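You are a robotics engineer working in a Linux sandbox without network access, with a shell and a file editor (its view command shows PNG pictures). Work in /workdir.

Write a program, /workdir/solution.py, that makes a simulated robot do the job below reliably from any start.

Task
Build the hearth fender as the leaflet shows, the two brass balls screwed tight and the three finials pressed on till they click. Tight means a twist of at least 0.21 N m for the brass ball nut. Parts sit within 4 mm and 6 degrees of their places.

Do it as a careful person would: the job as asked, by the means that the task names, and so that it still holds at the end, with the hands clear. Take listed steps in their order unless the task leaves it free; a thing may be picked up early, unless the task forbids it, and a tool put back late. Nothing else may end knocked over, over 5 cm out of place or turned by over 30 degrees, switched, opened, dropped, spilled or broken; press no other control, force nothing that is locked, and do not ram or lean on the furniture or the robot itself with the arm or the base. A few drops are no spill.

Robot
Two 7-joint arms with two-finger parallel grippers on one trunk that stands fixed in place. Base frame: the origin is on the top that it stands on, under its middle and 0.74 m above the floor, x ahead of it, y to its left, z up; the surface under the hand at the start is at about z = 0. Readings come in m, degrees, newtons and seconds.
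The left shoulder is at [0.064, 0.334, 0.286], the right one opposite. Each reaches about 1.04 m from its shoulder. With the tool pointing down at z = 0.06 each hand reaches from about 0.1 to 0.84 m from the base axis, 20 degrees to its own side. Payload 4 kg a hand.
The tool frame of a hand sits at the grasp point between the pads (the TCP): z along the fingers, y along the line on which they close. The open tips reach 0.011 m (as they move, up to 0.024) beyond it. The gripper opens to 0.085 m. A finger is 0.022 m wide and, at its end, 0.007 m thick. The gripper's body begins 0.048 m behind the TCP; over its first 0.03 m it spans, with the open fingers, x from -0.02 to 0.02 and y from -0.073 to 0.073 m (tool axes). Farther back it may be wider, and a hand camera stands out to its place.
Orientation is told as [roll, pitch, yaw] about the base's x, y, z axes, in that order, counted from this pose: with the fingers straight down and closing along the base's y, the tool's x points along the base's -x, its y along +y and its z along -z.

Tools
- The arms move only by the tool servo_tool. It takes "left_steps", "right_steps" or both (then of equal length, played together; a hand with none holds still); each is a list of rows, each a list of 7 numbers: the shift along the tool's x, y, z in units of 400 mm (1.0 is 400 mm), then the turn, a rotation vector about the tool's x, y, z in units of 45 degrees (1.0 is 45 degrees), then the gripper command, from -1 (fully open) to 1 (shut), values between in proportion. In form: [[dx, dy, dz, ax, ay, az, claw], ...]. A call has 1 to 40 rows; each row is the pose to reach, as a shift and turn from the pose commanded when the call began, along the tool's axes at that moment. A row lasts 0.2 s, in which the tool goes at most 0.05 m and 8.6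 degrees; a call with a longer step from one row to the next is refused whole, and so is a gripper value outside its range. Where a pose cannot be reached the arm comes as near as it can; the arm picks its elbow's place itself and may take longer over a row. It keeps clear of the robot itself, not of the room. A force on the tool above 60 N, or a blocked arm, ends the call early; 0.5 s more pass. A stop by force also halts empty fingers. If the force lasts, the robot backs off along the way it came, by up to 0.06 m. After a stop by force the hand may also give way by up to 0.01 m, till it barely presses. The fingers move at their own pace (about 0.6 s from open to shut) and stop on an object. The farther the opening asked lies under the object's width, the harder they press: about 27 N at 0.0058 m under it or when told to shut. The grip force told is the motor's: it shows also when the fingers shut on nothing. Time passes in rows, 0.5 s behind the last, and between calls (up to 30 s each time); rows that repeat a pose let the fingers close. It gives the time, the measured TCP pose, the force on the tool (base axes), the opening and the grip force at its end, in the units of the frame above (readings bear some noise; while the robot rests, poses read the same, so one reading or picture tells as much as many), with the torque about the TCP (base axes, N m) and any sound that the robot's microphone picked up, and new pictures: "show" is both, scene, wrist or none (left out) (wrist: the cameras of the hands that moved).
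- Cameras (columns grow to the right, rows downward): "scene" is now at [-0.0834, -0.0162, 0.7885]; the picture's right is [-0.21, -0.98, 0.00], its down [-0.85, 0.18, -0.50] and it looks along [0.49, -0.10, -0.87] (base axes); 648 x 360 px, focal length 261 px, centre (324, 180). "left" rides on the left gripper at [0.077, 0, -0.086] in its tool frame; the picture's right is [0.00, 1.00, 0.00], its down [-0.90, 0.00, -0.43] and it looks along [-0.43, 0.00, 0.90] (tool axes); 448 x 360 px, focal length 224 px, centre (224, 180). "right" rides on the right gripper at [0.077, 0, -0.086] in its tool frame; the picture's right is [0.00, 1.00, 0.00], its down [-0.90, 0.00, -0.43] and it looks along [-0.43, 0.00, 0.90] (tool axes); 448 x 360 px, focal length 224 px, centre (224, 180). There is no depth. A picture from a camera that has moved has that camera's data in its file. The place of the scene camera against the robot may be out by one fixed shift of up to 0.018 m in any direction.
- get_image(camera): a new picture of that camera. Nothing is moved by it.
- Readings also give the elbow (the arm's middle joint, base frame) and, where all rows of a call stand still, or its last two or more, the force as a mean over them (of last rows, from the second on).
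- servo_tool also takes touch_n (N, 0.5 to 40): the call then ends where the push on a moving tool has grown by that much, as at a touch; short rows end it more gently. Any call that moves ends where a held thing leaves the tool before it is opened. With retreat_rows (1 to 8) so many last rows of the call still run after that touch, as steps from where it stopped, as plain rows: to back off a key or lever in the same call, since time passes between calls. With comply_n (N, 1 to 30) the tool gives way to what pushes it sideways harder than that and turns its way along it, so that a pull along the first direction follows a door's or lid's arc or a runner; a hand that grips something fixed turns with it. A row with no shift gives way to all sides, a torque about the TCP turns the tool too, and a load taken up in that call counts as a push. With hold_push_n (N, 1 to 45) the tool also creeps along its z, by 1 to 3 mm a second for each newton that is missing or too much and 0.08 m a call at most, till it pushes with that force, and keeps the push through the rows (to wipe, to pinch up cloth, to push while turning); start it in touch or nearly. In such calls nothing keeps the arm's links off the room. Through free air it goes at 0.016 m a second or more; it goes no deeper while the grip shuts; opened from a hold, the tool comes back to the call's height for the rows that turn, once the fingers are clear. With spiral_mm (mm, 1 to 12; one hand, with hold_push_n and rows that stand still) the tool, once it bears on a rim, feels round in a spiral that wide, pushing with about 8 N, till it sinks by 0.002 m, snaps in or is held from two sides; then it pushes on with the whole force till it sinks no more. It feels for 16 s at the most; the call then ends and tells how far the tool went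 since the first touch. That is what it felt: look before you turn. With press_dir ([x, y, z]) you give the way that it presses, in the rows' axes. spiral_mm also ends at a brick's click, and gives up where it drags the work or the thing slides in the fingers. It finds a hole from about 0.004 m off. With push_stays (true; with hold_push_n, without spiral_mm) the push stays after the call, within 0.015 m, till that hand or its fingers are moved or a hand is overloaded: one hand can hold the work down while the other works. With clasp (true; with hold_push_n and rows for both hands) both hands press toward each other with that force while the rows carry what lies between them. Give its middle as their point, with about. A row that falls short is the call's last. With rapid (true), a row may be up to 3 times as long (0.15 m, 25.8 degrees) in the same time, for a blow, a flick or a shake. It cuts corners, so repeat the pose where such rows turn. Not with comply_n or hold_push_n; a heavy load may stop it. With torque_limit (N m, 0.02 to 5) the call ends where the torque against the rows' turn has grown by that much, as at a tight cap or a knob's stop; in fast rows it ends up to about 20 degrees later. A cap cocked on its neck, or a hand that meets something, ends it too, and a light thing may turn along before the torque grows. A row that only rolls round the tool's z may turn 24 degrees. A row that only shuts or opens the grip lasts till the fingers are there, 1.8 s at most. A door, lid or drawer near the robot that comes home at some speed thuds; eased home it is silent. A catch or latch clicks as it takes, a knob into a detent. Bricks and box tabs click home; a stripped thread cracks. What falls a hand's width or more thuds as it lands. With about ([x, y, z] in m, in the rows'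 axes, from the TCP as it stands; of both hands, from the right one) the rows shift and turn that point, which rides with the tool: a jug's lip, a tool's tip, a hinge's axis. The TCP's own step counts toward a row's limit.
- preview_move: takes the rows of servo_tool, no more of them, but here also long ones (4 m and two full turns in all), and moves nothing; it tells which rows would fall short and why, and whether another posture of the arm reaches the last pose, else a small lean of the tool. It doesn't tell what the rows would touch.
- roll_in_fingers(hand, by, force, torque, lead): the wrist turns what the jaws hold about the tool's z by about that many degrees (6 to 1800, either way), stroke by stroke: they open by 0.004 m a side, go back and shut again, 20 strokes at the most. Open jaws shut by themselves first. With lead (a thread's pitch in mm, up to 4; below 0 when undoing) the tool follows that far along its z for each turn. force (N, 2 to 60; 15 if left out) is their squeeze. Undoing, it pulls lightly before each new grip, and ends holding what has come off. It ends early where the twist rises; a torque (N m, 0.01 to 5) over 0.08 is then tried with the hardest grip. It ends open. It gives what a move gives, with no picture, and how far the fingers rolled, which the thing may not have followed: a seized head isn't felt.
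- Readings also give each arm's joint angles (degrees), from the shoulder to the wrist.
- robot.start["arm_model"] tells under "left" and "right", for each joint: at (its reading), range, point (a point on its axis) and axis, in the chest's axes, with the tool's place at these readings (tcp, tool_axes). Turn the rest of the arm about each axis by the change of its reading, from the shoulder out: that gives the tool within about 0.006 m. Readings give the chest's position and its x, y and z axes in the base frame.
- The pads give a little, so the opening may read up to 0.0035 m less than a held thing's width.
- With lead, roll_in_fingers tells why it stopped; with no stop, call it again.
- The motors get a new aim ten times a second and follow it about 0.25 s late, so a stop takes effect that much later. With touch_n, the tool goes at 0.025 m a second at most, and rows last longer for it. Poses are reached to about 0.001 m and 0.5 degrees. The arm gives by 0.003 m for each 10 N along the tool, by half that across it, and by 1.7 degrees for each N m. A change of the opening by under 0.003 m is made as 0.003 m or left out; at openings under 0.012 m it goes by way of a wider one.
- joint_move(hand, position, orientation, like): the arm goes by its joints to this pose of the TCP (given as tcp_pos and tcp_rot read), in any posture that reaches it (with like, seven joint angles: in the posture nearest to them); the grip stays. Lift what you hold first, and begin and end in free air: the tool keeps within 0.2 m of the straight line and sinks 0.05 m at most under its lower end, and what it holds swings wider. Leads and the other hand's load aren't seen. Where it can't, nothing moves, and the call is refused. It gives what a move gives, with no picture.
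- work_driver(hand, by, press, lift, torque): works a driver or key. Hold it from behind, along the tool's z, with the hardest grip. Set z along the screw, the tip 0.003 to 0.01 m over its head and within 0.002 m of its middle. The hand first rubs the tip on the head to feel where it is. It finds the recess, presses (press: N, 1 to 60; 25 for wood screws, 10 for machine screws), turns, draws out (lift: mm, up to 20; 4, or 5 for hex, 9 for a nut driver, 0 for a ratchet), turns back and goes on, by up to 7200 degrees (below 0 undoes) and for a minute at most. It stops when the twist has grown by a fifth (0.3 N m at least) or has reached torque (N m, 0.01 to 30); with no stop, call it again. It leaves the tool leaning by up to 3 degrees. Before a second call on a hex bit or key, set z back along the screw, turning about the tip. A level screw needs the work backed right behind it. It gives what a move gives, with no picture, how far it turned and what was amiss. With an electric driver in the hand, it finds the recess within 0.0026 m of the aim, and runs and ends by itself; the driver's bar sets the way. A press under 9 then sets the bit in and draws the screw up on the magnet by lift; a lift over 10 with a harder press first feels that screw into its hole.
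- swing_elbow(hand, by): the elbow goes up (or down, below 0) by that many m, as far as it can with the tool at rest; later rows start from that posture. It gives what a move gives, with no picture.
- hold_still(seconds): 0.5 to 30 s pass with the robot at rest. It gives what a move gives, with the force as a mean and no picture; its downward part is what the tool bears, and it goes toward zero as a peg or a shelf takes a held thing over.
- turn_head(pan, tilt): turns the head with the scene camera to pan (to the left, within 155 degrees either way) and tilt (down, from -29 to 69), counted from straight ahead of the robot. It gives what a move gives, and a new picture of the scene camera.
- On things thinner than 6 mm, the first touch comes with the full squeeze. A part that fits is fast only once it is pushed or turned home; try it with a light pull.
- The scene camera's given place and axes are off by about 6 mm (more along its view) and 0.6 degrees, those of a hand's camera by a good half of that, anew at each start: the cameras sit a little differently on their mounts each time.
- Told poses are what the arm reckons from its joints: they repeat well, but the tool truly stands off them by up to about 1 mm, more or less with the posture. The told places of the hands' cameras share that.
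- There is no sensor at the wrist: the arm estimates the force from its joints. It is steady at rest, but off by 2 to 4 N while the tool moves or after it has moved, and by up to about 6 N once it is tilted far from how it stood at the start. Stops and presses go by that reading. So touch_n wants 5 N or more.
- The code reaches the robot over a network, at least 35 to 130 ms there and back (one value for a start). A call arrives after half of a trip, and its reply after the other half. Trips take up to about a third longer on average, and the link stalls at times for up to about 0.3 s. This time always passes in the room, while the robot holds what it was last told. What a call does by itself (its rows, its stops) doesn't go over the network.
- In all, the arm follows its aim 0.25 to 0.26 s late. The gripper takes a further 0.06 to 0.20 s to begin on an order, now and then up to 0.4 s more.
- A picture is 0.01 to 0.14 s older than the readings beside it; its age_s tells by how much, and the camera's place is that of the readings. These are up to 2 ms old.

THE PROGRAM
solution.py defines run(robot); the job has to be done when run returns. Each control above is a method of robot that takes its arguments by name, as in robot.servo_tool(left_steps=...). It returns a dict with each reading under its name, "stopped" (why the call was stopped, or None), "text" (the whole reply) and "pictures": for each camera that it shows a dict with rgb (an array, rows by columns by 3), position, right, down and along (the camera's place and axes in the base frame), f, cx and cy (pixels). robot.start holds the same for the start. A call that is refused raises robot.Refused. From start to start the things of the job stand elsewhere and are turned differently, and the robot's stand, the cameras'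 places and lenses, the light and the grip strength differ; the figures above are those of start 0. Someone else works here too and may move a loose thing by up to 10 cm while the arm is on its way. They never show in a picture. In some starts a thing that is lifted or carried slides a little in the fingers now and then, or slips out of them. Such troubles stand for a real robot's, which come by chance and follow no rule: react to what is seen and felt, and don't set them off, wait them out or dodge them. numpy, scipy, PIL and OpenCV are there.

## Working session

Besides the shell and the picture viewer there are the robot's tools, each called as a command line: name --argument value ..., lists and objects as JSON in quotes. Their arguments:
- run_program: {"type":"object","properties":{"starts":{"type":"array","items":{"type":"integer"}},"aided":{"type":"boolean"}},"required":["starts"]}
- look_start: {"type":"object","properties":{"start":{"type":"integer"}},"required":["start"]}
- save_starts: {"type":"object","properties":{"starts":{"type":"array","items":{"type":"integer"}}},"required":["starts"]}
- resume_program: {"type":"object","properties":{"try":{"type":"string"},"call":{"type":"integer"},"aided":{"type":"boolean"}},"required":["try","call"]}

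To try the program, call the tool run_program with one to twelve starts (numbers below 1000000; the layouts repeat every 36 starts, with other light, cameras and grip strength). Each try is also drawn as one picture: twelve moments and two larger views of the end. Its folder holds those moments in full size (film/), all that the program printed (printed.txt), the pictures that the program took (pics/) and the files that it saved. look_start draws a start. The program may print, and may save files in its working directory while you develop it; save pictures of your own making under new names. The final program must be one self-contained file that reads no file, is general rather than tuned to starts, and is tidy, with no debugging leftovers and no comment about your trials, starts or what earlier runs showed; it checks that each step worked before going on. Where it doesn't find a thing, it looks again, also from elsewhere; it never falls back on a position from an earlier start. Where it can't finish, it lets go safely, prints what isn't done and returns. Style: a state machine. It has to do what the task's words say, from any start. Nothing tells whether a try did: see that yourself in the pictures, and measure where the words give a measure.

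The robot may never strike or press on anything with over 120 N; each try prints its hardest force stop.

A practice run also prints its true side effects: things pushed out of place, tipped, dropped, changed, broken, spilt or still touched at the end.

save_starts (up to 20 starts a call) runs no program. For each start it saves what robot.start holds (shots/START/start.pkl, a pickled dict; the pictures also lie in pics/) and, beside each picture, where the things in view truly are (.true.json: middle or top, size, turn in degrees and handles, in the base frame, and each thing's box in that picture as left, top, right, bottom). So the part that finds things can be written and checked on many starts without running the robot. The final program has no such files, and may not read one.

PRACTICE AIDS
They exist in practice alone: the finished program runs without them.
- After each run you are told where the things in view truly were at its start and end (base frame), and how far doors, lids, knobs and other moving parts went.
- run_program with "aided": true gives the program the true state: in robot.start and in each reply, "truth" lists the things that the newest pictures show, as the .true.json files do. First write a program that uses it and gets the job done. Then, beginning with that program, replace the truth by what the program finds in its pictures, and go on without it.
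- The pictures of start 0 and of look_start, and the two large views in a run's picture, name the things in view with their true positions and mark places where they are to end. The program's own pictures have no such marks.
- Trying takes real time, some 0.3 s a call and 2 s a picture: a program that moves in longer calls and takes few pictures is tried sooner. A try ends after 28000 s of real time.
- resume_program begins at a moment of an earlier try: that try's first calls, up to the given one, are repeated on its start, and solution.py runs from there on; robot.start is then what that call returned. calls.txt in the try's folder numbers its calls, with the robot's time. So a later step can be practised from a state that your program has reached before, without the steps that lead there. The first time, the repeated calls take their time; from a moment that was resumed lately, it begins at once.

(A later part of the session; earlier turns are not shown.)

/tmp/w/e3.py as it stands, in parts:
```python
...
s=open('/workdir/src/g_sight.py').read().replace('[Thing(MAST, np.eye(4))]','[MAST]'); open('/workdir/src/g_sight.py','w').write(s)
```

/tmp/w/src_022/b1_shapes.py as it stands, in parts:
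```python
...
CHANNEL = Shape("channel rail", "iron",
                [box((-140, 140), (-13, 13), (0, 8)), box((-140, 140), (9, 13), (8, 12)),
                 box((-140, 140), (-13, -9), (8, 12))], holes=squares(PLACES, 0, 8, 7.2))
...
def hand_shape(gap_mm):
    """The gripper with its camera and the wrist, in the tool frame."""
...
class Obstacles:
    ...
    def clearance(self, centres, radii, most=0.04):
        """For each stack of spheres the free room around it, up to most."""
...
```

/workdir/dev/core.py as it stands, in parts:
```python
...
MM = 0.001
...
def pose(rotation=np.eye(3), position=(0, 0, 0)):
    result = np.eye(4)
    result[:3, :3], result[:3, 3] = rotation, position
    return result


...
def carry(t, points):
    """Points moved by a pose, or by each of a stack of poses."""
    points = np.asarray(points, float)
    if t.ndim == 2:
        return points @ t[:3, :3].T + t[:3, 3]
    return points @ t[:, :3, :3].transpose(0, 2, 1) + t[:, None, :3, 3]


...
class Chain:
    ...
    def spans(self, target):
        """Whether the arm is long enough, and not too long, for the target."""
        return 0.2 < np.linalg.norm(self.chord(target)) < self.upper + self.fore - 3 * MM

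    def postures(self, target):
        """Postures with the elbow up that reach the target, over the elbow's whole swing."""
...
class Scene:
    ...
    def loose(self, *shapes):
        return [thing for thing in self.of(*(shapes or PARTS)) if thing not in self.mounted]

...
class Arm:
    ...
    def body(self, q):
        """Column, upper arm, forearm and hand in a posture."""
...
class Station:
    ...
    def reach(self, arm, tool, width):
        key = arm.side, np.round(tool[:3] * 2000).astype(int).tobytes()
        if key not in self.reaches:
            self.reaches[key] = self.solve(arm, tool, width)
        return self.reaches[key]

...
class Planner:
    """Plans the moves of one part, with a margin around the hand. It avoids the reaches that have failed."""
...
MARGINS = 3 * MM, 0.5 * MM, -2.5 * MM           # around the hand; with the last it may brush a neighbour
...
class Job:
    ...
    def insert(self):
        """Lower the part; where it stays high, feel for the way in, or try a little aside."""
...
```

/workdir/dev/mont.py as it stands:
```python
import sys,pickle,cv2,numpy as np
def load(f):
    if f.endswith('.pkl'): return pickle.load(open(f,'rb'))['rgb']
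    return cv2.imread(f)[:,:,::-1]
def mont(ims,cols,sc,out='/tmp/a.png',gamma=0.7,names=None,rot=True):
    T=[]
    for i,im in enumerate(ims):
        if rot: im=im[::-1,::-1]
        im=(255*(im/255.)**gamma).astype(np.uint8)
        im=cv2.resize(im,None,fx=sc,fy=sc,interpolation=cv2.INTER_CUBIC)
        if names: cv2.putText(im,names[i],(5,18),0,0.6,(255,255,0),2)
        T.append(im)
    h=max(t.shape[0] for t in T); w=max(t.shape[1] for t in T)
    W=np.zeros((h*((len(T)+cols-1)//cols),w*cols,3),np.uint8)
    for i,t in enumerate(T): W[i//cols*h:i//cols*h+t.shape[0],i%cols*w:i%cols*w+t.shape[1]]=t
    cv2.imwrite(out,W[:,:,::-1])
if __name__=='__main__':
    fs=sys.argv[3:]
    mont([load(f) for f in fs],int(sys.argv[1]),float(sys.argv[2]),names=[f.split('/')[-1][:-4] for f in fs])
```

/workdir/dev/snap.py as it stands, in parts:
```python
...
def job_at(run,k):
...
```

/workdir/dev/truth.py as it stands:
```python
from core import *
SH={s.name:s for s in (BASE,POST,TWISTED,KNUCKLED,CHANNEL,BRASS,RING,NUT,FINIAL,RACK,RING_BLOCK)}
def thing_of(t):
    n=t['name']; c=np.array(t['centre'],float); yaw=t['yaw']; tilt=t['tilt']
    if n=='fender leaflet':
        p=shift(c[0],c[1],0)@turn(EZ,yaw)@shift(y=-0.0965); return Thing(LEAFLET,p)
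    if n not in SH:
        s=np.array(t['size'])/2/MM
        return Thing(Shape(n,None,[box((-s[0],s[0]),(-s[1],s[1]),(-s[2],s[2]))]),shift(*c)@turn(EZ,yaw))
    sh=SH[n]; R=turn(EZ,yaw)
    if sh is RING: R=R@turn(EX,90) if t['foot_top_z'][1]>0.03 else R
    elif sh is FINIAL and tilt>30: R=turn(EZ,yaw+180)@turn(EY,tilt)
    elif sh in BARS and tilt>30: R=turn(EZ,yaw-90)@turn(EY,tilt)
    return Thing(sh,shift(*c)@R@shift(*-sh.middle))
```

```bash
cd /workdir && grep -v "^  #" runs/022_start170/log.txt | sed -n '1,400p' | cut -c1-170 | awk 'NR<25 || NR>85' | head -150
```

```text
== begin cpu 0 real 0
== survey cpu 2 real 25
    fender base [0.365, -0.356, 0.023] z[0.0, 0.0, 1.0] 0.91
    leaflet [0.642, -0.335, 0.132] z[-0.0, -0.0, 1.0] 0.96
    leaflet [0.641, 0.547, 0.132] z[0.0, 0.0, 1.0] 0.95
    bar block [0.336, -0.068, 0.02] z[0.0, 0.0, 1.0] 0.73
    ring block [0.273, -0.635, 0.008] z[-0.0, 0.0, 1.0] 0.90
    collared post [0.335, -0.067, 0.106] z[0.01, 0.0, 1.0] 0.67
    collared post [0.335, -0.019, 0.106] z[-0.0, -0.0, 1.0] 0.73
    twisted bar [0.336, 0.028, 0.106] z[0.0, 0.0, 1.0] 0.78
    twisted bar [0.335, -0.115, 0.107] z[0.01, -0.0, 1.0] 0.66
    channel rail [0.166, -0.31, 0.006] z[-0.0, 0.0, 1.0] 0.87
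    brass rail [0.498, -0.356, 0.004] z[-0.0, -0.0, 1.0] 0.94
    knuckled bar [0.448, -0.095, 0.013] z[0.31, -0.95, -0.09] 0.96
    brass ball nut [0.556, -0.619, 0.015] z[-0.66, 0.67, 0.34] 0.90
    brass ball nut [0.665, -0.69, 0.015] z[-0.63, 0.7, 0.34] 0.99
    forged ring [0.155, -0.752, 0.023] z[-0.89, 0.46, -0.0] 0.96
    forged ring [0.194, -0.684, 0.023] z[-0.79, 0.61, 0.0] 0.99
    forged ring [0.455, -0.702, 0.023] z[-0.42, 0.91, 0.0] 0.97
    forged ring [0.125, -0.52, 0.023] z[-0.86, -0.51, -0.0] 0.98
    bud finial [0.095, -0.623, 0.012] z[0.38, 0.92, 0.02] 0.99
    bud finial [0.432, -0.562, 0.011] z[0.23, 0.94, -0.24] 0.93
    bud finial [0.378, -0.778, 0.012] z[0.12, 0.99, 0.02] 0.98
    clutter 130130 cams ['[0.7, 1.2, 4.7] [-0.3, 0.2, 0.0]', '[2.1, 1.3, 2.0] [0.2, 0.1, 0.3]']
  move knuckled bar [0.336, -0.164, 0.105] z[0.01, -0.0, 1.0] 0.92 right to slot 2 cost 0.2 grip [0.0, 0.0, 0.165] lean 0 open 0.036000000000000004
== approach cpu 59 real 606
  pre knuckled bar [0.336, -0.164, 0.105] z[0.0, -0.0, 1.0] 0.92 support 0.8 like [0.51, 0.0] moved [0.0, 0.3, -0.0] [0.1, 0.1, -0.9] err [1.0, -0.8, -0.6] [0.08, 0.0, 0.
== grip cpu 59 real 612
== lift cpu 59 real 618
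== bring cpu 59 real 623
  put lean 0 cost 0.1
== align cpu 59 real 633
  TRUE side knuckled bar in tool [0.5, 0.2, 1.1] tilt 1 believed 1 gap 0.0121
  load mid [0.9, 0.3, 0.2] rot [0.1, 0.3, 0.1] err [0.4, -0.1, 0.9]
  TRUE over knuckled bar in tool [-0.7, 0.1, 0.5] tilt 1 believed 0 gap 0.0121
  fender True 0.75 [0.1, -0.9, 0.0] [0.0, 0.0, 0.0] err [1.7, 1.1, 0.0]
  TRUE over knuckled bar in tool [-0.6, -0.6, 0.8] tilt 1 believed 0 gap 0.0121
  fender True 0.76 [-1.1, 0.4, 0.0] [0.0, 0.0, -0.0] err [1.3, -0.0, 0.0]
== insert cpu 59 real 650
  height 0.6
== release cpu 59 real 657
== verify cpu 59 real 663
  sits 2 True [0.96, 0.01] err [1.3, -0.0, 0.5]
PRINT Step 3: a knuckled bar is in place
== look_again cpu 60 real 669
== choose cpu 60 real 669
  move twisted bar [0.335, -0.115, 0.107] z[0.01, -0.0, 1.0] 0.66 right to slot 3 cost 0.3 grip [0.0, -0.0, 0.165] lean 1 open 0.036000000000000004
== approach cpu 60 real 670
  pre twisted bar [0.335, -0.116, 0.107] z[0.01, -0.0, 1.0] 0.66 support 0.8 like [0.89, 0.0] moved [-1.4, -0.3, 0.0] [-0.1, 0.1, -1.1] err [0.7, -0.3, 0.6] [-0.1, 0.0, -
== grip cpu 60 real 679
== lift cpu 60 real 684
== bring cpu 60 real 687
  put lean 0 cost 0.1
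== align cpu 60 real 695
  TRUE side twisted bar in tool [-0.1, 0.2, 2.2] tilt 0 believed 0 gap 0.0121
  load mid [0.3, -0.7, 0.3] rot [0.3, 0.0, 0.1] err [0.9, -0.4, 1.9]
  TRUE over twisted bar in tool [-0.8, 1.1, 1.7] tilt 0 believed 0 gap 0.0121
  fender True 0.7 [0.4, 0.1, 0.0] [0.0, 0.0, 0.1] err [1.2, 0.3, 0.0]
  TRUE over twisted bar in tool [-0.3, 0.3, 2.0] tilt 1 believed 1 gap 0.0121
  fender True 0.71 [0.8, 0.3, 0.0] [0.0, 0.0, 0.1] err [0.8, 1.2, 0.0]
== insert cpu 61 real 713
  height 1.9
== release cpu 61 real 722
== verify cpu 61 real 727
  sits 3 True [0.92, 0.09] err [1.2, 1.2, 0.5]
PRINT Step 3: a twisted bar is in place
== look_again cpu 61 real 738
== choose cpu 61 real 738
  move twisted bar [0.336, 0.028, 0.106] z[0.0, 0.0, 1.0] 0.78 right to slot 4 cost 0.5 grip [0.0, 0.0, 0.165] lean 0 open 0.036000000000000004
== approach cpu 61 real 738
  pre twisted bar [0.336, 0.028, 0.106] z[-0.01, -0.0, 1.0] 0.78 support 0.72 like [0.74, 0.06] moved [-0.5, -0.6, -0.0] [-0.4, -0.1, 0.8] err [0.6, -0.1, 0.5] [-0.09, 0.
== grip cpu 61 real 752
== lift cpu 62 real 756
== bring cpu 62 real 760
  put lean 0 cost 0.1
== align cpu 62 real 767
  TRUE side twisted bar in tool [-0.9, 0.5, 2.8] tilt 0 believed 0 gap 0.0121
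  load mid [-0.3, -0.8, -0.0] rot [0.1, -0.2, 0.1] err [1.3, -0.5, 2.8]
  TRUE over twisted bar in tool [-0.5, 0.6, 2.3] tilt 0 believed 0 gap 0.0121
  fender True 0.73 [-1.5, -0.7, 0.0] [0.0, 0.0, -0.2] err [1.5, -0.3, 0.0]
  TRUE over twisted bar in tool [-0.4, 0.5, 2.7] tilt 0 believed 0 gap 0.0121
  fender True 0.72 [2.2, 0.7, 0.0] [0.0, 0.0, 0.1] err [0.8, 1.9, 0.0]
== insert cpu 62 real 782
  height 2.5
== release cpu 62 real 789
== verify cpu 62 real 792
  sits 4 True [0.83, 0.02] err [0.5, 1.8, 0.5]
PRINT Step 3: a twisted bar is in place
== look_again cpu 62 real 803
== choose cpu 62 real 803
== survey cpu 63 real 803
    fender base [0.365, -0.355, 0.023] z[0.0, 0.0, 1.0] 0.92
    leaflet [0.641, -0.335, 0.132] z[-0.0, 0.0, 1.0] 0.87
    leaflet [0.641, 0.546, 0.132] z[-0.0, -0.0, 1.0] 0.76
    bar block [0.335, -0.068, 0.02] z[0.0, -0.0, 1.0] 0.85
    ring block [0.271, -0.635, 0.008] z[0.0, -0.0, 1.0] 0.92
    channel rail [0.166, -0.31, 0.006] z[0.0, -0.0, 1.0] 0.86
    brass rail [0.498, -0.356, 0.004] z[0.0, -0.0, 1.0] 0.93
    brass ball nut [0.552, -0.616, 0.017] z[0.43, -0.42, 0.8] 0.77
    brass ball nut [0.665, -0.688, 0.015] z[-0.87, 0.36, 0.34] 0.85
    forged ring [0.155, -0.751, 0.023] z[-0.88, 0.48, 0.0] 0.99
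    forged ring [0.195, -0.684, 0.023] z[-0.79, 0.61, -0.0] 0.95
    forged ring [0.455, -0.702, 0.023] z[-0.43, 0.9, -0.0] 0.94
    forged ring [0.125, -0.52, 0.023] z[-0.86, -0.51, -0.0] 0.99
    bud finial [0.095, -0.623, 0.012] z[0.36, 0.93, 0.02] 0.97
    bud finial [0.432, -0.562, 0.011] z[0.17, 0.96, -0.24] 0.94
    bud finial [0.378, -0.778, 0.012] z[0.14, 0.99, 0.02] 0.97
    clutter 143625 cams ['[0.7, 1.2, 4.7] [-0.3, 0.2, 0.0]', '[2.1, 1.3, 2.0] [0.2, 0.1, 0.3]']
== choose cpu 83 real 926
== survey cpu 83 real 926
    fender base [0.366, -0.355, 0.023] z[0.0, 0.0, 1.0] 0.95
    leaflet [0.643, -0.334, 0.132] z[0.0, 0.0, 1.0] 0.98
    leaflet [0.641, 0.546, 0.132] z[-0.0, -0.0, 1.0] 0.87
    bar block [0.335, -0.068, 0.02] z[-0.0, 0.0, 1.0] 0.85
    ring block [0.271, -0.635, 0.008] z[0.0, 0.0, 1.0] 0.89
    channel rail [0.166, -0.31, 0.006] z[0.0, -0.0, 1.0] 0.88
    brass rail [0.499, -0.356, 0.004] z[-0.0, 0.0, 1.0] 0.95
    brass ball nut [0.553, -0.617, 0.017] z[-0.0, -0.0, 1.0] 0.99
    brass ball nut [0.665, -0.69, 0.015] z[-0.77, 0.54, 0.34] 0.90
    forged ring [0.155, -0.751, 0.023] z[-0.88, 0.48, 0.0] 0.99
    forged ring [0.194, -0.684, 0.023] z[-0.8, 0.6, -0.0] 0.98
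    forged ring [0.454, -0.702, 0.023] z[-0.42, 0.91, 0.0] 0.95
    forged ring [0.125, -0.52, 0.023] z[-0.87, -0.5, -0.0] 0.99
    bud finial [0.094, -0.623, 0.012] z[0.35, 0.94, 0.02] 0.99
    bud finial [0.433, -0.561, 0.011] z[0.19, 0.95, -0.24] 0.99
    bud finial [0.378, -0.779, 0.012] z[0.15, 0.99, 0.02] 0.99
    clutter 153867 cams ['[0.7, 1.2, 4.7] [-0.3, 0.2, 0.0]', '[2.1, 1.3, 2.0] [0.2, 0.1, 0.3]']
== choose cpu 98 real 1013
== survey cpu 98 real 1013
    fender base [0.365, -0.355, 0.023] z[0.0, 0.0, 1.0] 0.96
    leaflet [0.641, -0.335, 0.132] z[-0.0, -0.0, 1.0] 0.98
    leaflet [0.641, 0.546, 0.132] z[-0.0, 0.0, 1.0] 0.87
    bar block [0.335, -0.068, 0.02] z[0.0, -0.0, 1.0] 0.70
    ring block [0.271, -0.635, 0.008] z[0.0, 0.0, 1.0] 0.97
    channel rail [0.166, -0.31, 0.006] z[0.0, -0.0, 1.0] 0.87
    brass rail [0.499, -0.356, 0.004] z[0.0, -0.0, 1.0] 0.96
    brass ball nut [0.552, -0.617, 0.017] z[0.0, -0.0, 1.0] 0.99
    brass ball nut [0.664, -0.689, 0.015] z[-0.53, 0.78, 0.34] 0.90
    forged ring [0.155, -0.751, 0.023] z[-0.88, 0.48, -0.0] 0.99
    forged ring [0.194, -0.684, 0.023] z[-0.79, 0.61, 0.0] 0.97
    forged ring [0.455, -0.702, 0.023] z[-0.42, 0.91, -0.0] 0.96
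    forged ring [0.124, -0.52, 0.023] z[-0.85, -0.52, -0.0] 0.98
    bud finial [0.095, -0.624, 0.012] z[0.28, 0.96, 0.02] 0.98
    bud finial [0.433, -0.562, 0.011] z[0.16, 0.96, -0.24] 0.99
    bud finial [0.378, -0.778, 0.012] z[0.15, 0.99, 0.02] 0.99
    clutter 158367 cams ['[0.7, 1.2, 4.7] [-0.3, 0.2, 0.0]', '[2.1, 1.3, 2.0] [0.2, 0.1, 0.3]']
== choose cpu 114 real 1128
== survey cpu 114 real 1128
    fender base [0.365, -0.355, 0.023] z[0.0, 0.0, 1.0] 0.94
    leaflet [0.641, -0.335, 0.132] z[-0.0, -0.0, 1.0] 0.98
```

```bash
cd /workdir && cat dev/snap.py; ls runs/022_start170; cat src/b2_kinematics.py | sed -n 1,94p
```

```text
"""A Job on the fake robot, restored from a snapshot."""
import os; os.environ['OPENBLAS_NUM_THREADS']='1'
import sys; sys.path[:0]=['/workdir/dev']
from recs import *
from fake import Fake
def job_at(run,k):
    R=Run(run,upto=12); s=R.snap(k); n=int(R.dir.split('start')[-1])
    job=Job(Fake(n)); scene=job.sight.scene=Scene(R.bench)
    scene.things=[Thing(SH[a],p) for a,p,_ in s['things']]
    for slot,i in zip(scene.slots,s['slots']): slot.part=None if i is None else scene.things[i]
    scene.clutter.keep(np.float64(s['clutter'])); job.sight.calibrated=True
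    if scene.of(LEAFLET): scene.bench.keep_wall_behind(scene.of(LEAFLET)[0])
    return job
calls.txt
cases.pkl
film
film.png
log.txt
ov
printed.txt
rec.pkl
snap_0075.pkl
snap_0111.pkl
snap_0143.pkl
snap_0170.pkl
snap_0204.pkl
snap_0237.pkl
snap_0270.pkl
snap_0322.pkl
snap_0362.pkl
snap_0402.pkl
snap_0445.pkl
solution.py
# ----------------------------------------------------------------------------- kinematics

def spins(axis, angles):
    """Rotation matrices about one axis."""
    k = np.cross(np.eye(3), axis)
    angles = np.asarray(angles)[..., None, None]
    return np.eye(3) + np.sin(angles) * k + (1 - np.cos(angles)) * (k @ k)


def zyz(r):
    """Both sets of z-y-z angles of a stack of rotations."""
    a = np.arctan2(r[..., 1, 2], r[..., 0, 2])
    b = np.arccos(np.clip(r[..., 2, 2], -1, 1))
    c = np.arctan2(r[..., 2, 1], -r[..., 2, 0])
    return np.stack([a, b, c], -1), np.stack([a + np.pi, -b, c + np.pi], -1)


class Chain:
    """The joints of one arm, with angles in radians."""

    def __init__(self, model, chest):
        self.points = carry(chest, model["point"])
        self.axes = unit(np.array(model["axis"]) @ chest[:3, :3].T)
        self.tool = chest @ aimed(model["tool_axes"][2], model["tool_axes"][0], model["tcp"])
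        self.limits = np.radians(model["range"])
        tool, points, axes = self.forward(-np.radians([model["at"]]))
        self.tool, self.points, self.axes = tool[0], points[0], axes[0]
        self.signs = np.sign([self.axes[j, 1 if j % 2 else 2] for j in range(7)])
        self.shoulder = np.append(self.points[0, :2], self.points[1, 2])
        self.upper, self.fore = np.diff(self.points[[1, 3, 5], 2])
        self.hand = self.tool[2, 3] - self.points[5, 2]

    def forward(self, q):
        """Tool poses, joint points and joint axes of a stack of postures."""
        count = len(q)
        rotation, offset = np.tile(np.eye(3), (count, 1, 1)), np.zeros((count, 3))
        points, axes = np.empty((count, 7, 3)), np.empty((count, 7, 3))
        for j in range(7):
            points[:, j] = rotation @ self.points[j] + offset
            axes[:, j] = rotation @ self.axes[j]
            rotation = rotation @ spins(self.axes[j], q[:, j])
            offset = points[:, j] - rotation @ self.points[j]
        tools = np.tile(np.eye(4), (count, 1, 1))
        tools[:, :3, :3] = rotation @ self.tool[:3, :3]
        tools[:, :3, 3] = rotation @ self.tool[:3, 3] + offset
        return tools, points, axes

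    def slack(self, q):
        """How far the postures are from the nearest joint limit."""
        return np.minimum(q - self.limits[:, 0], self.limits[:, 1] - q).min(-1)

    def follow(self, q, target, rounds=4):
        """The postures next to q that reach the target, and which of them do."""
        for k in range(rounds + 1):
            tools, points, axes = self.forward(q)
            twist = rotvec(target[..., :3, :3] @ tools[:, :3, :3].transpose(0, 2, 1))
            error = np.hstack([target[..., :3, 3] - tools[:, :3, 3], 0.3 * twist])
            if k == rounds:
                return q, np.linalg.norm(error, axis=1) < 1.5 * MM
            jacobian = np.concatenate([np.cross(axes, tools[:, None, :3, 3] - points), 0.3 * axes], 2)
            normal = jacobian.transpose(0, 2, 1) @ jacobian + 1e-5 * np.eye(6)
            q = q + np.clip((jacobian @ np.linalg.solve(normal, error[..., None]))[..., 0], -0.4, 0.4)

    def chord(self, target):
        return target[:3, 3] - self.hand * target[:3, 2] - self.shoulder

    def spans(self, target):
        """Whether the arm is long enough, and not too long, for the target."""
        return 0.2 < np.linalg.norm(self.chord(target)) < self.upper + self.fore - 3 * MM

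    def postures(self, target):
        """Postures with the elbow up that reach the target, over the elbow's whole swing."""
        if not self.spans(target):
            return np.zeros((0, 7))
        chord = self.chord(target)
        reach = np.linalg.norm(chord)
        axis = chord / reach
        along = (self.upper ** 2 - self.fore ** 2 + reach ** 2) / (2 * reach)
        up = unit(EZ - axis[2] * axis + 1e-6 * EX)
        swing = np.radians(np.arange(-90, 91, 15))[:, None]
        out = np.cos(swing) * up + np.sin(swing) * np.cross(axis, up)
        elbow = along * axis + np.sqrt(self.upper ** 2 - along ** 2) * out
        upper, fore = unit(elbow), unit(chord - elbow)
        hinge = self.signs[3] * unit(np.cross(upper, fore))
        bend = self.signs[3] * np.radians(angle(upper, fore))
        first = np.stack([np.cross(hinge, upper), hinge, upper], -1)
        last = (first @ spins(EY, bend)).transpose(0, 2, 1) @ target[:3, :3] @ self.tool[:3, :3].T
        q = np.vstack([np.column_stack([a, bend, b]) for a in zyz(first) for b in zyz(last)])
        q = (q * self.signs + np.pi) % (2 * np.pi) - np.pi
        q = q[self.slack(q) > 0]
        if len(q):
            q, reached = self.follow(q, target)
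            q = q[reached & (self.slack(q) > np.radians(3))]
        return q
```

View /workdir/runs/022_start170/film.png

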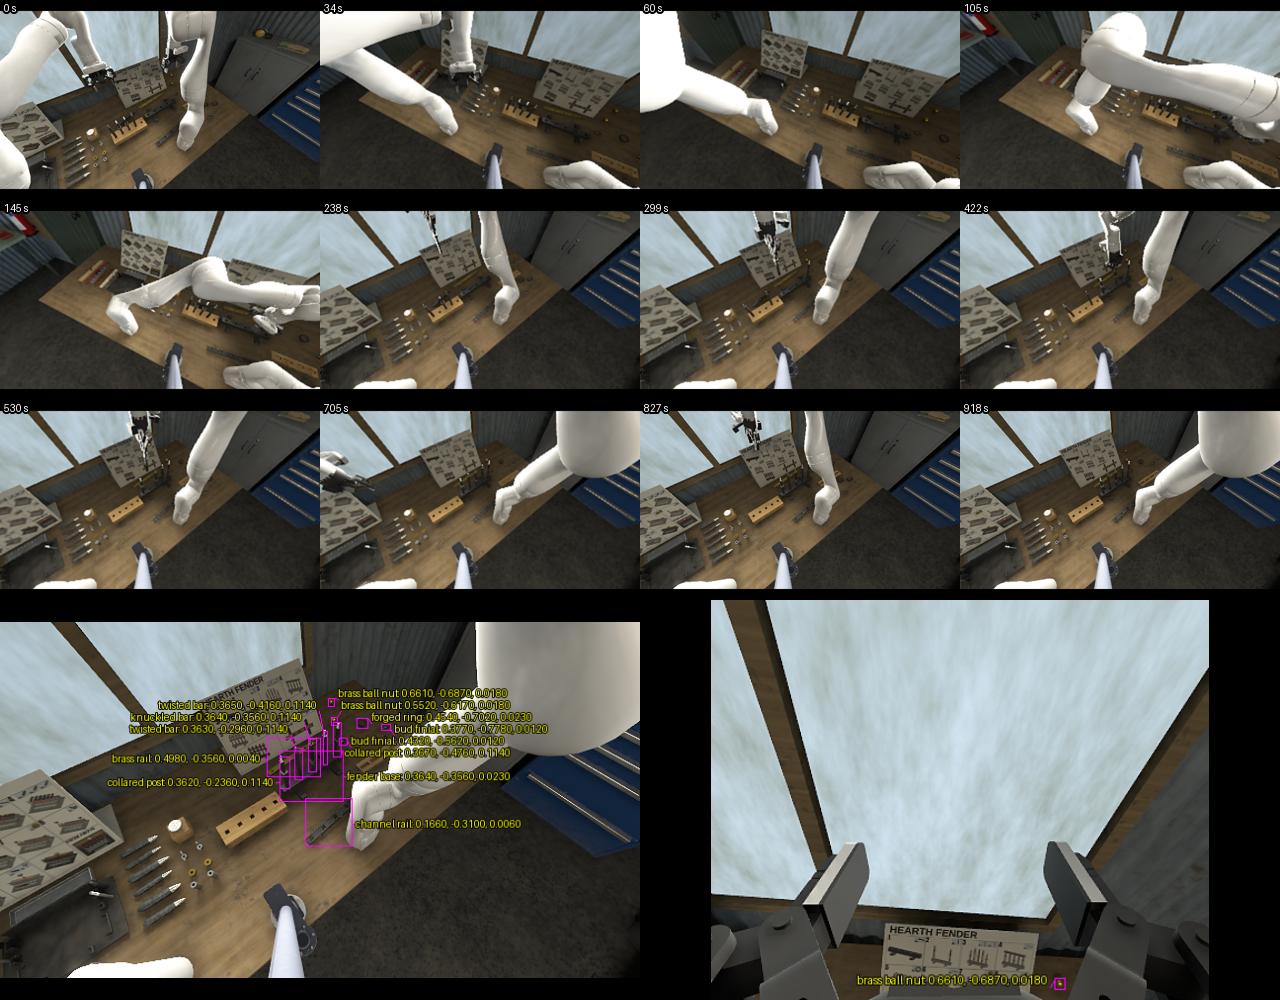

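```bash
cd /workdir && cat > /tmp/w/d26.py <<'EOF'
import sys; sys.path.insert(0,'/workdir/dev')
from snap import *
job=job_at('022_start170',6)
sc=job.scene; print([s.shape.name for s in sc.next_slots])
part=sc.loose(CHANNEL)[0]
for margin in MARGINS:
    P=Planner(sc,job.arms,part,[],margin)
    st=P.start
    for arm in job.arms:
        room=P.rooms[arm]
        for cost,hold,grip in st.grips:
            tool=st.pose@grip
            r=st.reach(arm,tool,hold.width)
            sp=hand_shape(round(hold.width/MM)+8).spheres; c=carry(np.array([tool]),sp[:,:3])
            if margin==MARGINS[0] or r: print(margin,arm.side,'%.1f'%cost,np.round(tool[:3,3],3),np.round(tool[:3,2],2),np.round(tool[:3,0],1),'spans',arm.chain.spans(tool),'things %.0f body %.0f col %.0f'%(1000*room.things.clearance(c,sp[:,3])[0],1000*room.body.clearance(c,sp[:,3],0.1)[0],1000*room.column.clearance(c,sp[:,3],0.1)[0]),len(arm.chain.postures(tool)),bool(r))
EOF
python3 /tmp/w/d26.py 2>&1 | cut -c1-170 | awk 'NR<32 || (NR>70 && NR<90)'; sed -n 1,222p src/b1_shapes.py | grep -n "def hand_shape" -A28; grep -n "MAST\|HEAD" src/b*.py src/c*.py
```

```text
['channel rail']
0.003 left 0.0 [ 0.166 -0.31   0.025] [ 0. -0. -1.] [-0.1  1.  -0. ] spans True things 40 body -10 col 100 46 False
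0.003 left 0.0 [ 0.166 -0.31   0.025] [ 0. -0. -1.] [ 0.1 -1.   0. ] spans True things 40 body -10 col 100 47 False
0.003 left 0.5 [ 0.168 -0.325  0.025] [ 0. -0. -1.] [-0.1  1.  -0. ] spans True things 40 body -10 col 100 46 False
0.003 left 0.5 [ 0.165 -0.296  0.025] [ 0. -0. -1.] [ 0.1 -1.   0. ] spans True things 40 body -10 col 100 47 False
0.003 left 0.5 [ 0.165 -0.296  0.025] [ 0. -0. -1.] [-0.1  1.  -0. ] spans True things 40 body -10 col 100 46 False
0.003 left 0.5 [ 0.168 -0.325  0.025] [ 0. -0. -1.] [ 0.1 -1.   0. ] spans True things 40 body -10 col 100 47 False
0.003 left 1.0 [ 0.17  -0.34   0.025] [ 0. -0. -1.] [-0.1  1.  -0. ] spans True things 40 body -10 col 100 46 False
0.003 left 1.0 [ 0.163 -0.281  0.025] [ 0. -0. -1.] [ 0.1 -1.   0. ] spans True things 40 body -4 col 100 47 False
0.003 left 1.0 [ 0.163 -0.281  0.025] [ 0. -0. -1.] [-0.1  1.  -0. ] spans True things 40 body -4 col 100 46 False
0.003 left 1.0 [ 0.17  -0.34   0.025] [ 0. -0. -1.] [ 0.1 -1.   0. ] spans True things 40 body -10 col 100 47 False
0.003 left 1.3 [ 0.167 -0.315  0.027] [-0.03  0.26 -0.97] [ 0.1 -1.  -0.3] spans False things 40 body -11 col 100 0 False
0.003 left 1.3 [ 0.167 -0.315  0.027] [-0.03  0.26 -0.97] [-0.1  1.   0.3] spans False things 40 body -11 col 100 0 False
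0.003 left 1.3 [ 0.166 -0.306  0.027] [ 0.03 -0.26 -0.97] [-0.1  1.  -0.3] spans True things 40 body -7 col 100 48 False
0.003 left 1.3 [ 0.166 -0.306  0.027] [ 0.03 -0.26 -0.97] [ 0.1 -1.   0.3] spans True things 40 body -7 col 100 49 False
0.003 left 1.8 [ 0.169 -0.33   0.027] [-0.03  0.26 -0.97] [-0.1  1.   0.3] spans False things 40 body -7 col 100 0 False
0.003 left 1.8 [ 0.169 -0.33   0.027] [-0.03  0.26 -0.97] [ 0.1 -1.  -0.3] spans False things 40 body -7 col 100 0 False
0.003 left 1.8 [ 0.168 -0.321  0.027] [ 0.03 -0.26 -0.97] [-0.1  1.  -0.3] spans True things 40 body -11 col 100 48 False
0.003 left 1.8 [ 0.168 -0.321  0.027] [ 0.03 -0.26 -0.97] [ 0.1 -1.   0.3] spans True things 40 body -11 col 100 49 False
0.003 left 1.8 [ 0.165 -0.3    0.027] [-0.03  0.26 -0.97] [ 0.1 -1.  -0.3] spans True things 40 body -9 col 100 41 False
0.003 left 1.8 [ 0.165 -0.3    0.027] [-0.03  0.26 -0.97] [-0.1  1.   0.3] spans True things 40 body -9 col 100 40 False
0.003 left 1.8 [ 0.164 -0.291  0.027] [ 0.03 -0.26 -0.97] [ 0.1 -1.   0.3] spans True things 40 body 1 col 100 49 False
0.003 left 1.8 [ 0.164 -0.291  0.027] [ 0.03 -0.26 -0.97] [-0.1  1.  -0.3] spans True things 40 body 1 col 100 48 False
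0.003 left 2.3 [ 0.17  -0.345  0.027] [-0.03  0.26 -0.97] [-0.1  1.   0.3] spans False things 40 body 1 col 100 0 False
0.003 left 2.3 [ 0.17  -0.345  0.027] [-0.03  0.26 -0.97] [ 0.1 -1.  -0.3] spans False things 40 body 1 col 100 0 False
0.003 left 2.3 [ 0.169 -0.336  0.027] [ 0.03 -0.26 -0.97] [-0.1  1.  -0.3] spans True things 40 body -9 col 100 48 False
0.003 left 2.3 [ 0.169 -0.336  0.027] [ 0.03 -0.26 -0.97] [ 0.1 -1.   0.3] spans True things 40 body -9 col 100 49 False
0.003 left 2.3 [ 0.163 -0.285  0.027] [-0.03  0.26 -0.97] [ 0.1 -1.  -0.3] spans True things 40 body -11 col 100 44 False
0.003 left 2.3 [ 0.163 -0.285  0.027] [-0.03  0.26 -0.97] [-0.1  1.   0.3] spans True things 40 body -11 col 100 43 False
0.003 left 2.3 [ 0.162 -0.276  0.027] [ 0.03 -0.26 -0.97] [ 0.1 -1.   0.3] spans True things 40 body 10 col 100 49 False
0.003 left 2.3 [ 0.162 -0.276  0.027] [ 0.03 -0.26 -0.97] [-0.1  1.  -0.3] spans True things 40 body 11 col 100 48 False
136:def hand_shape(gap_mm):
137-    """The gripper with its camera and the wrist, in the tool frame."""
138-    half, tip = gap_mm / 2, tip_reach(gap_mm * MM) / MM
139-    solids = [box((-20, 20), (-18, 18), (-62, -48)), box((-20, 20), (-41, 41), (-100, -62)),
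140-              lathe([(-275, 40), (-100, 39)]), box((-56, -30), (-20, 20), (-122, -82)),
141-              box((60, 101), (-22, 22), (-115, -82)), box((35, 92), (-48, 48), (-182, -128))]
142-    for side in (1, -1):
143-        knuckle = (0, side * (half + 26), tip - 46)
144-        crank = (0, side * 62, -88 + 0.28 * (85 - gap_mm))
145-        solids += [box((-11, 11), sorted((side * half, side * (half + 7))), (tip - 38, tip)),
146-                   box((-8, 8), sorted((side * (half + 7), side * (half + 12))), (tip - 38, tip - 8)),
147-                   strut((0, side * (half + 3), tip - 44), (0, side * (half + 31), tip - 46), 7, 13.5),
148-                   strut((0, side * 12.7, -77), (0, side * (half + 7), tip - 42), 6, 19.5),
149-                   strut(knuckle, crank, 7, 13.5)]
150-    return Shape("hand", None, solids)
151-
152-
153-class Thing:
154-    """A shape at a pose."""
155-
156-    def __init__(self, shape, at):
157-        self.shape, self.pose, self.score = shape, at, 1.0
158-
159-    @property
160-    def middle(self):
161-        return carry(self.pose, self.shape.middle)
162-
163-    @property
164-    def top(self):
src/b1_shapes.py:168:MAST = Thing(Shape("mast", None, [lathe([(0, 48), (50, 48)]), box((-90, 60), (-30, 30), (50, 115)),
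src/b1_shapes.py:170:HEAD = Thing(Shape("head", None, [box((-250, -50), (-100, 100), (700, 860))]), np.eye(4))
```

```bash
cd /workdir && ls /tmp/w | tr '\n' ' '; cat /tmp/w/fk2.py; cat dev/fake.py; grep -n "def strut" -A8 src/b1_shapes.py; grep -n "def lathe" -A14 src/b1_shapes.py; nproc
```

```text
01_pre.pkl 02_held.pkl 03_over.pkl 04_left.pkl 04_touch.pkl 05_pre.pkl 05_rolled.pkl 06_held.pkl 06_left.pkl 07_over.pkl 07_pre.pkl 08_held.pkl 08_left.pkl 09_over.pkl 09_pre.pkl 10_held.pkl 10_touch.pkl 11_over.pkl 11_pushed.pkl 12_left.pkl 13_pre.pkl 14_held.pkl 15_over.pkl 16_left.pkl 17_pre.pkl 18_held.pkl 19_over.pkl 20_left.pkl 21_pre.pkl 22_held.pkl 23_over.pkl 24_left.pkl 25_pre.pkl 26_held.pkl 27_over.pkl 28_left.pkl 29_pre.pkl 30_held.pkl 31_over.pkl 32_left.pkl 33_pre.pkl 34_held.pkl 35_over.pkl 36_left.pkl 37_pre.pkl 38_held.pkl 39_over.pkl 40_left.pkl b.py bench.py c8.py cl.py cmd.py crop.py d26.py dev.py dur.npy dur.py e1.py e10.py e2.py e3.py e4.py e5.py e6.py e7.py e8.py e9.py f121.txt f131.txt fa.txt far.py far2.py fb.txt fe.py fen.py fin.py fk.py fk2.py h1.py h2.py h3.py heads.pkl hue.py id.py ims.py jm.py kb.py kb10.py kb2.py kb3.py kb4.py kb5.py kb6.py kb7.py kb8.py kb9.py kind.py known0.pkl known13.pkl known17.pkl known19.pkl known21.pkl known23.pkl known26.pkl known28.pkl known29.pkl known30.pkl known32.pkl known33.pkl known5.pkl known6.pkl known9.pkl l1.py l2.py l3.py lean.py lg.sh loads.pkl mast.py mast2.py mid.py mon.txt nut1.py nut2.py nutdata.py nuts.pkl o1 o1.txt o2 p piv.py pivA.pkl pivA.txt pivB.pkl pivB.txt pk.py pk2.py pk3.py pl.py pre.py prof.py pv.py r1.py r2.py r3.py r4.py ring.py rt.py s1.pkl s2.pkl s3.py sits.py slide.py src_020 src_022 src_before_020 st.py st1.py st2.py st3.py st4.py sv.py t.py t1.py t10.py t11.py t12.py t13.py t2.py t3.py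 t4.py t5.py t6.py t7.py t8.py t9.py tip.py top.pkl top.py topdata.py truth_0.pkl truth_1.pkl truth_10.pkl truth_11.pkl truth_12.pkl truth_13.pkl truth_14.pkl truth_15.pkl truth_16.pkl truth_17.pkl truth_18.pkl truth_19.pkl truth_2.pkl truth_20.pkl truth_21.pkl truth_22.pkl truth_23.pkl truth_24.pkl truth_25.pkl truth_26.pkl truth_27.pkl truth_28.pkl truth_29.pkl truth_3.pkl truth_30.pkl truth_31.pkl truth_32.pkl truth_33.pkl truth_34.pkl truth_35.pkl truth_4.pkl truth_5.pkl truth_6.pkl truth_7.pkl truth_8.pkl truth_9.pkl v1.py v2.py v3.py v4.py v5.py wall.py x_mast.py import sys; sys.path[:0]=['/workdir/dev','/tmp/w']
from snap import *
from truth import thing_of,SH
from far import truths
import core,time,io,contextlib,traceback
# dry run on the true layout; the bench is taken from a run with the same stand
S=Sight
S.picture=lambda s,a:type('P',(),dict(pose=a.tool@CAMERA_MOUNT))()
S.fit_load=lambda *a:None; S.watch_fender=lambda *a:True; Scene.sits=lambda *a,**k:True; S.look_around=lambda *a:None
core.adjust=lambda *a,**k:None; core.likeness=lambda *a:(1,0); core.examine=lambda *a:1; core.orient=lambda *a:1
def nosurvey(s): raise KeyError('no plan')
S.survey=nosurvey
def dry(job):
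    fk=job.link.robot; st=fk.servo_tool; moves=[]
    def servo(**k):
        r=st(**k); m=job.move
        if m:
            r[m.arm.side+'_finger_gap']=max(r[m.arm.side+'_finger_gap'],m.hold.width)
            if k.get('touch_n') and m.arm.load and job.put:
                job.link.reply=r; h=job.height()-(RESTS_AT.get(m.part.shape,0) if m.slot else 0)
                if h<0: r[m.arm.side+'_tcp_pos'][2]-=h
            if k.get('hold_push_n'): r['text']='heard: snap'
        return r
    fk.servo_tool=servo
    def roll(**k):
        fk.state[k['hand']+'_tcp_pos'][2]-=0.0075; return dict(fk.state,text='torque asked')
    fk.roll_in_fingers=roll
    ap=job.approach
    def approach():
        m=job.move; moves.append('%s%s%s%.0f'%(m.part.shape.name.split()[-1 if m.part.shape not in (TWISTED,KNUCKLED,CHANNEL,BRASS) else 0][:2],m.arm.side[0].upper(),'' if m.slot else '*',m.cost)); return ap()
    job.approach=approach
    job.sight.park(job.arms[0]); job.sight.park(job.arms[1]); job.begin=job.choose; t=time.time(); o=io.StringIO()
    try:
        with contextlib.redirect_stdout(o): job.run()
    except KeyError: o.write('NO PLAN for %s\n'%job.scene.next_slots[0].shape.name)
    return ' '.join(moves)+' | '+' / '.join(l for l in o.getvalue().splitlines() if not l.startswith('Step'))+' %.0fs'%(time.time()-t)
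if __name__=='__main__':
  for a in sys.argv[1:]:
    print(a,dry(job_at(a,0)),flush=True)
"""Kinematic stand-in for the robot, for testing planners offline."""
import pickle,numpy as np
import core
from core import *
class Fake:
    class Refused(Exception): pass
    def __init__(s,n):
        s.start=pickle.load(open(f'/workdir/shots/{n%36}/start.pkl','rb')); s.state=dict(s.start); s.state['stopped']=None; s.state['text']=''
        ch=pose(np.array(s.start["chest axes"]).T, s.start["chest position"])
        s.ch={k:Chain(s.start['arm_model'][k],ch) for k in('left','right')}; s.calls=0
    def put(s,side,q):
        t=s.ch[side].forward(q[None])[0][0]; s.state=dict(s.state)
        s.state[side+'_joint angles']=np.degrees(q).tolist(); s.state[side+'_tcp_pos']=t[:3,3].tolist()
        s.state[side+'_tcp_rot']=Rotation.from_matrix(t[:3,:3]@TOOL_DOWN).as_euler('xyz',degrees=True).tolist()
    def joint_move(s,hand,position,orientation,like):
        q=np.radians(like); s.state['time']+=1+np.abs(np.degrees(q)-s.state[hand+'_joint angles']).max()/30; s.put(hand,q); s.calls+=1; return s.state
    def servo_tool(s,left_steps=None,right_steps=None,**k):
        for side,rows in(('left',left_steps),('right',right_steps)):
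            if not rows: continue
            q=np.radians(s.state[side+'_joint angles'])[None]; t0=s.ch[side].forward(q)[0][0]
            for r in rows:
                t=t0@pose(Rotation.from_rotvec(np.array(r[3:6])*np.pi/4).as_matrix(),np.array(r[:3])*0.4)
                q,ok=s.ch[side].follow(q,t)
            s.put(side,q[0]); s.state[side+'_finger_gap']=max(0.012,(1-rows[-1][6])/2*FULL_GAP); s.state['time']+=0.5+0.2*len(rows)
        s.calls+=1; return s.state
    def roll_in_fingers(s,**k): return dict(s.state,text="twist")
    def turn_head(s,**k): return s.state
    def preview_move(s,**k): return dict(text='every row is in reach')
    def get_image(s,camera): return dict(pictures={camera:None})
51:def strut(start, end, half, depth=None):
52-    """A rod between two points in mm: round, or a box that is depth deep to each side along x."""
53-    start, end = np.array(start, float), np.array(end, float)
54-    way = end - start
55-    at = aimed(way, EX if abs(unit(way)[0]) < 0.9 else EY, start * MM)
56-    size = (half,) if depth is None else (depth, half)
57-    return Solid([(0, *size), (np.linalg.norm(way), *size)], at, round_=depth is None)
58-
59-
47:def lathe(stations, at=np.eye(4)):
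48-    return Solid(stations, at, round_=True)
49-
50-
51-def strut(start, end, half, depth=None):
52-    """A rod between two points in mm: round, or a box that is depth deep to each side along x."""
53-    start, end = np.array(start, float), np.array(end, float)
54-    way = end - start
55-    at = aimed(way, EX if abs(unit(way)[0]) < 0.9 else EY, start * MM)
56-    size = (half,) if depth is None else (depth, half)
57-    return Solid([(0, *size), (np.linalg.norm(way), *size)], at, round_=depth is None)
58-
59-
60-class Shape:
61-    """Solids of one colour, with holes that go through and pits that do not."""
2
```

```bash
cd /workdir && cat /tmp/w/far.py | head -30; head -40 /tmp/w/fk.py; cat dev/recs.py; ls runs | sed 's/.*start//' | awk '{print $1%36}' | sort -n | uniq -c | tr '\n' ' '; ls runs/*/snap_0*.pkl | sed 's/.*start//;s/\/.*//' | awk '{print $1%36}' | sort -n | uniq | tr '\n' ' '
```

```text
import sys; sys.path[:0]=['/workdir/dev']
from snap import *
from truth import thing_of
import json,glob
np.set_printoptions(precision=3,suppress=True,linewidth=150)
def truths(n):
    T={}
    for f in glob.glob(f'/workdir/shots/{n}/pics/*.true.json'):
        for t in json.load(open(f))['things']: T[t['name'],tuple(t['centre'])]=t
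    return list(T.values())
if __name__=='__main__':
  for n in range(36):
    T=truths(n); job=Job(Fake(n)); b=[thing_of(t) for t in T if t['name']=='fender base'][0]
    out=[]
    for x in (-120,120):
        p=carry(b.pose,(x*MM,0,0.198+0.0075+0.02+0.010-0.0235+0.012))
        best=[]
        for a in job.arms:
            h=0
            while h<0.2 and a.chain.spans(pose(TOOL_DOWN,p+h*EZ)): h+=0.005
            best.append(round(h*1000))
        out.append((p[:2],max(best)))
    print(n,len(T),sum(t['name'] in [s.name for s in PARTS] for t in T),*out)
import sys; sys.path[:0]=['/workdir/dev']
from snap import *
# run the state machine on the fake robot, with sight stubbed
job=job_at(sys.argv[1],0); S=Sight
S.picture=lambda s,a:type('P',(),dict(pose=a.tool@CAMERA_MOUNT))()
S.fit_load=lambda *a:None; S.watch_fender=lambda *a:True; Scene.sits=lambda *a:True; S.look_around=lambda *a:None
import core; core.adjust=lambda *a,**k:None; core.likeness=lambda *a:(1,0); core.examine=lambda *a:1; core.orient=lambda *a:1
fk=job.link.robot; st=fk.servo_tool
def servo(**k):
    r=st(**k); m=job.move
    if m:
        r[m.arm.side+'_finger_gap']=max(r[m.arm.side+'_finger_gap'],m.hold.width)
        if k.get('touch_n') and m.arm.load and job.put:
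            job.link.reply=r; h=job.height()-(RESTS_AT.get(m.part.shape,0) if m.slot else 0)
            if h<0: r[m.arm.side+'_tcp_pos'][2]-=h
        if k.get('hold_push_n'): r['text']='heard: snap'
    return r
fk.servo_tool=servo
def roll(**k):
    fk.state[k['hand']+'_tcp_pos'][2]-=0.0075; return dict(fk.state,text='torque asked')
fk.roll_in_fingers=roll
job.sight.park(job.arms[0]); job.sight.park(job.arms[1])
job.begin=job.choose; job.run(); print(fk.calls,fk.state['time'])
import sys; sys.path[:0]=['/workdir/dev']
import pickle,glob,gzip
from core import *
def rundir(run): return sorted(glob.glob('/workdir/runs/%s*'%run))[0]
def calls(run):
    f=open(rundir(run)+'/rec.pkl','rb'); yield (0,'start',{},pickle.load(f)); n=0
    while True:
        try: c,k,r=pickle.load(f)
        except Exception: return
        n+=1; yield n,c,k,r
def tool_of(r,side):
    return pose(Rotation.from_euler("xyz",r[side+"_tcp_rot"],degrees=True).as_matrix()@TOOL_DOWN,r[side+"_tcp_pos"])
from mont import mont
from truth import thing_of,SH
SH['leaflet']=LEAFLET
class L0:
    def __init__(s,r): s.reply=r
class Run:
    """Recorded pictures of a run, rebuilt with the present code."""
    def __init__(s,run,upto=10**9):
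        s.dir=rundir(run); s.raw={}; s.heads=[]; s.cams={k:Camera() for k in('left','right','scene')}; s.truth={}; s.replies={}; s.first=None
        for n,c,k,r in calls(run):
            if n>upto: break
            if isinstance(r,str): continue
            if n==0: s.link=L0(r); s.arms={k:Arm(s.link,k) for k in('left','right')}; s.arms['left'].other,s.arms['right'].other=s.arms['right'],s.arms['left']; last=r; s.first=r.get('truth')
            if 'left_tcp_pos' in r: last={a:b for a,b in r.items() if a!='pictures'}
            if c=='turn_head': s.heads.append((last,r['pictures']['scene']))
            if c=='get_image': s.raw[n]=(k['camera'],last,r['pictures'][k['camera']]); s.truth[n]=r.get('truth')
        s.snaps=sorted(glob.glob(s.dir+'/snap*'))
    def head_pics(s):
        P=[]
        for reply,data in s.heads[:2]:
            s.link.reply=reply; p=Picture(data,s.cams['scene'],[MAST]+[x for a in s.arms.values() for x in a.body(a.q)]); p.camera.learn(p); P.append(p)
        return P
    def bench(s): return Bench(s.head_pics())
    def snap(s,k=0): return pickle.load(gzip.open(s.snaps[k]))
    def calibrated(s):
        for k,(e,c) in s.snap()['cams'].items(): s.cams[k].error=e
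        return s
    def pic(s,n,learn=False):
        side,reply,data=s.raw[n]; s.link.reply=reply; a=s.arms[side]
        p=Picture(data,s.cams[side],a.in_own_picture()+a.other.body(a.other.q)+[MAST],s.bench); p.n=n; p.side=side
        if learn: p.camera.learn(p)
        return p
    def survey_pics(s):
        n0=s.snap()['n'] if s.snaps else 10**9
        P=[s.pic(n) for n in s.raw if n<=n0]
        for p in P:
            if p.eye[2]>0.42: p.camera.learn(p)
        return P
    def true_things(s,upto=None):
        n0=upto or (s.snap()['n'] if s.snaps else 10**9); out={}
        for tr in [s.first]+[s.truth[n] for n in s.raw if n<=n0]:
            for t in tr or (): out[t['name'],tuple(np.round(t['centre'],2))]=t
        return list(out.values())
def overlay(p,things,sc=2,box=None,others=None,gamma=0.7):
    im=np.uint8(255*(p.rgb/255)**gamma); im=cv2.resize(im,None,fx=sc,fy=sc,interpolation=cv2.INTER_CUBIC)
    for t in things:
        o=Outline(t,p,Obstacles([x for x in (others or things) if x is not t]))
        for (u,v),k in zip((p.project(carry(t.pose,o.points))+0.5)*sc-0.5,o.outer):
            cv2.circle(im,(int(u*4),int(v*4)),2,(255,0,0) if k else (0,255,0),-1,shift=2)
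    if box is not None:
        c=(p.project(np.array(box[0]))+.5)*sc; im=cv2.getRectSubPix(im,(box[1],box[2]),(float(round(c[0])),float(round(c[1]))))
    return im
def tone_image(p):
    t=p.tones; return np.uint8((np.dstack([t['wood']+t['brass'],t['brass']+0.35*t['bench'],t['iron']]).clip(0,1)*255)*(0.3+0.7*p.clear*(0.5+0.5*p.over_bench))[...,None])
     10 0       1 1       2 2       2 3       3 4       3 5       4 6       2 7       3 8       4 9       1 10       2 11       1 12       5 13       1 14       1 15       1 16       4 17       2 19       1 20       4 21       5 23       2 26       1 27       3 28       5 29       2 30       1 31       4 32       5 33       2 34 0 1 2 3 4 5 6 7 8 9 10 11 12 13 14 15 16 17 19 20 21 23 26 27 28 29 30 31 32 33 34 
```

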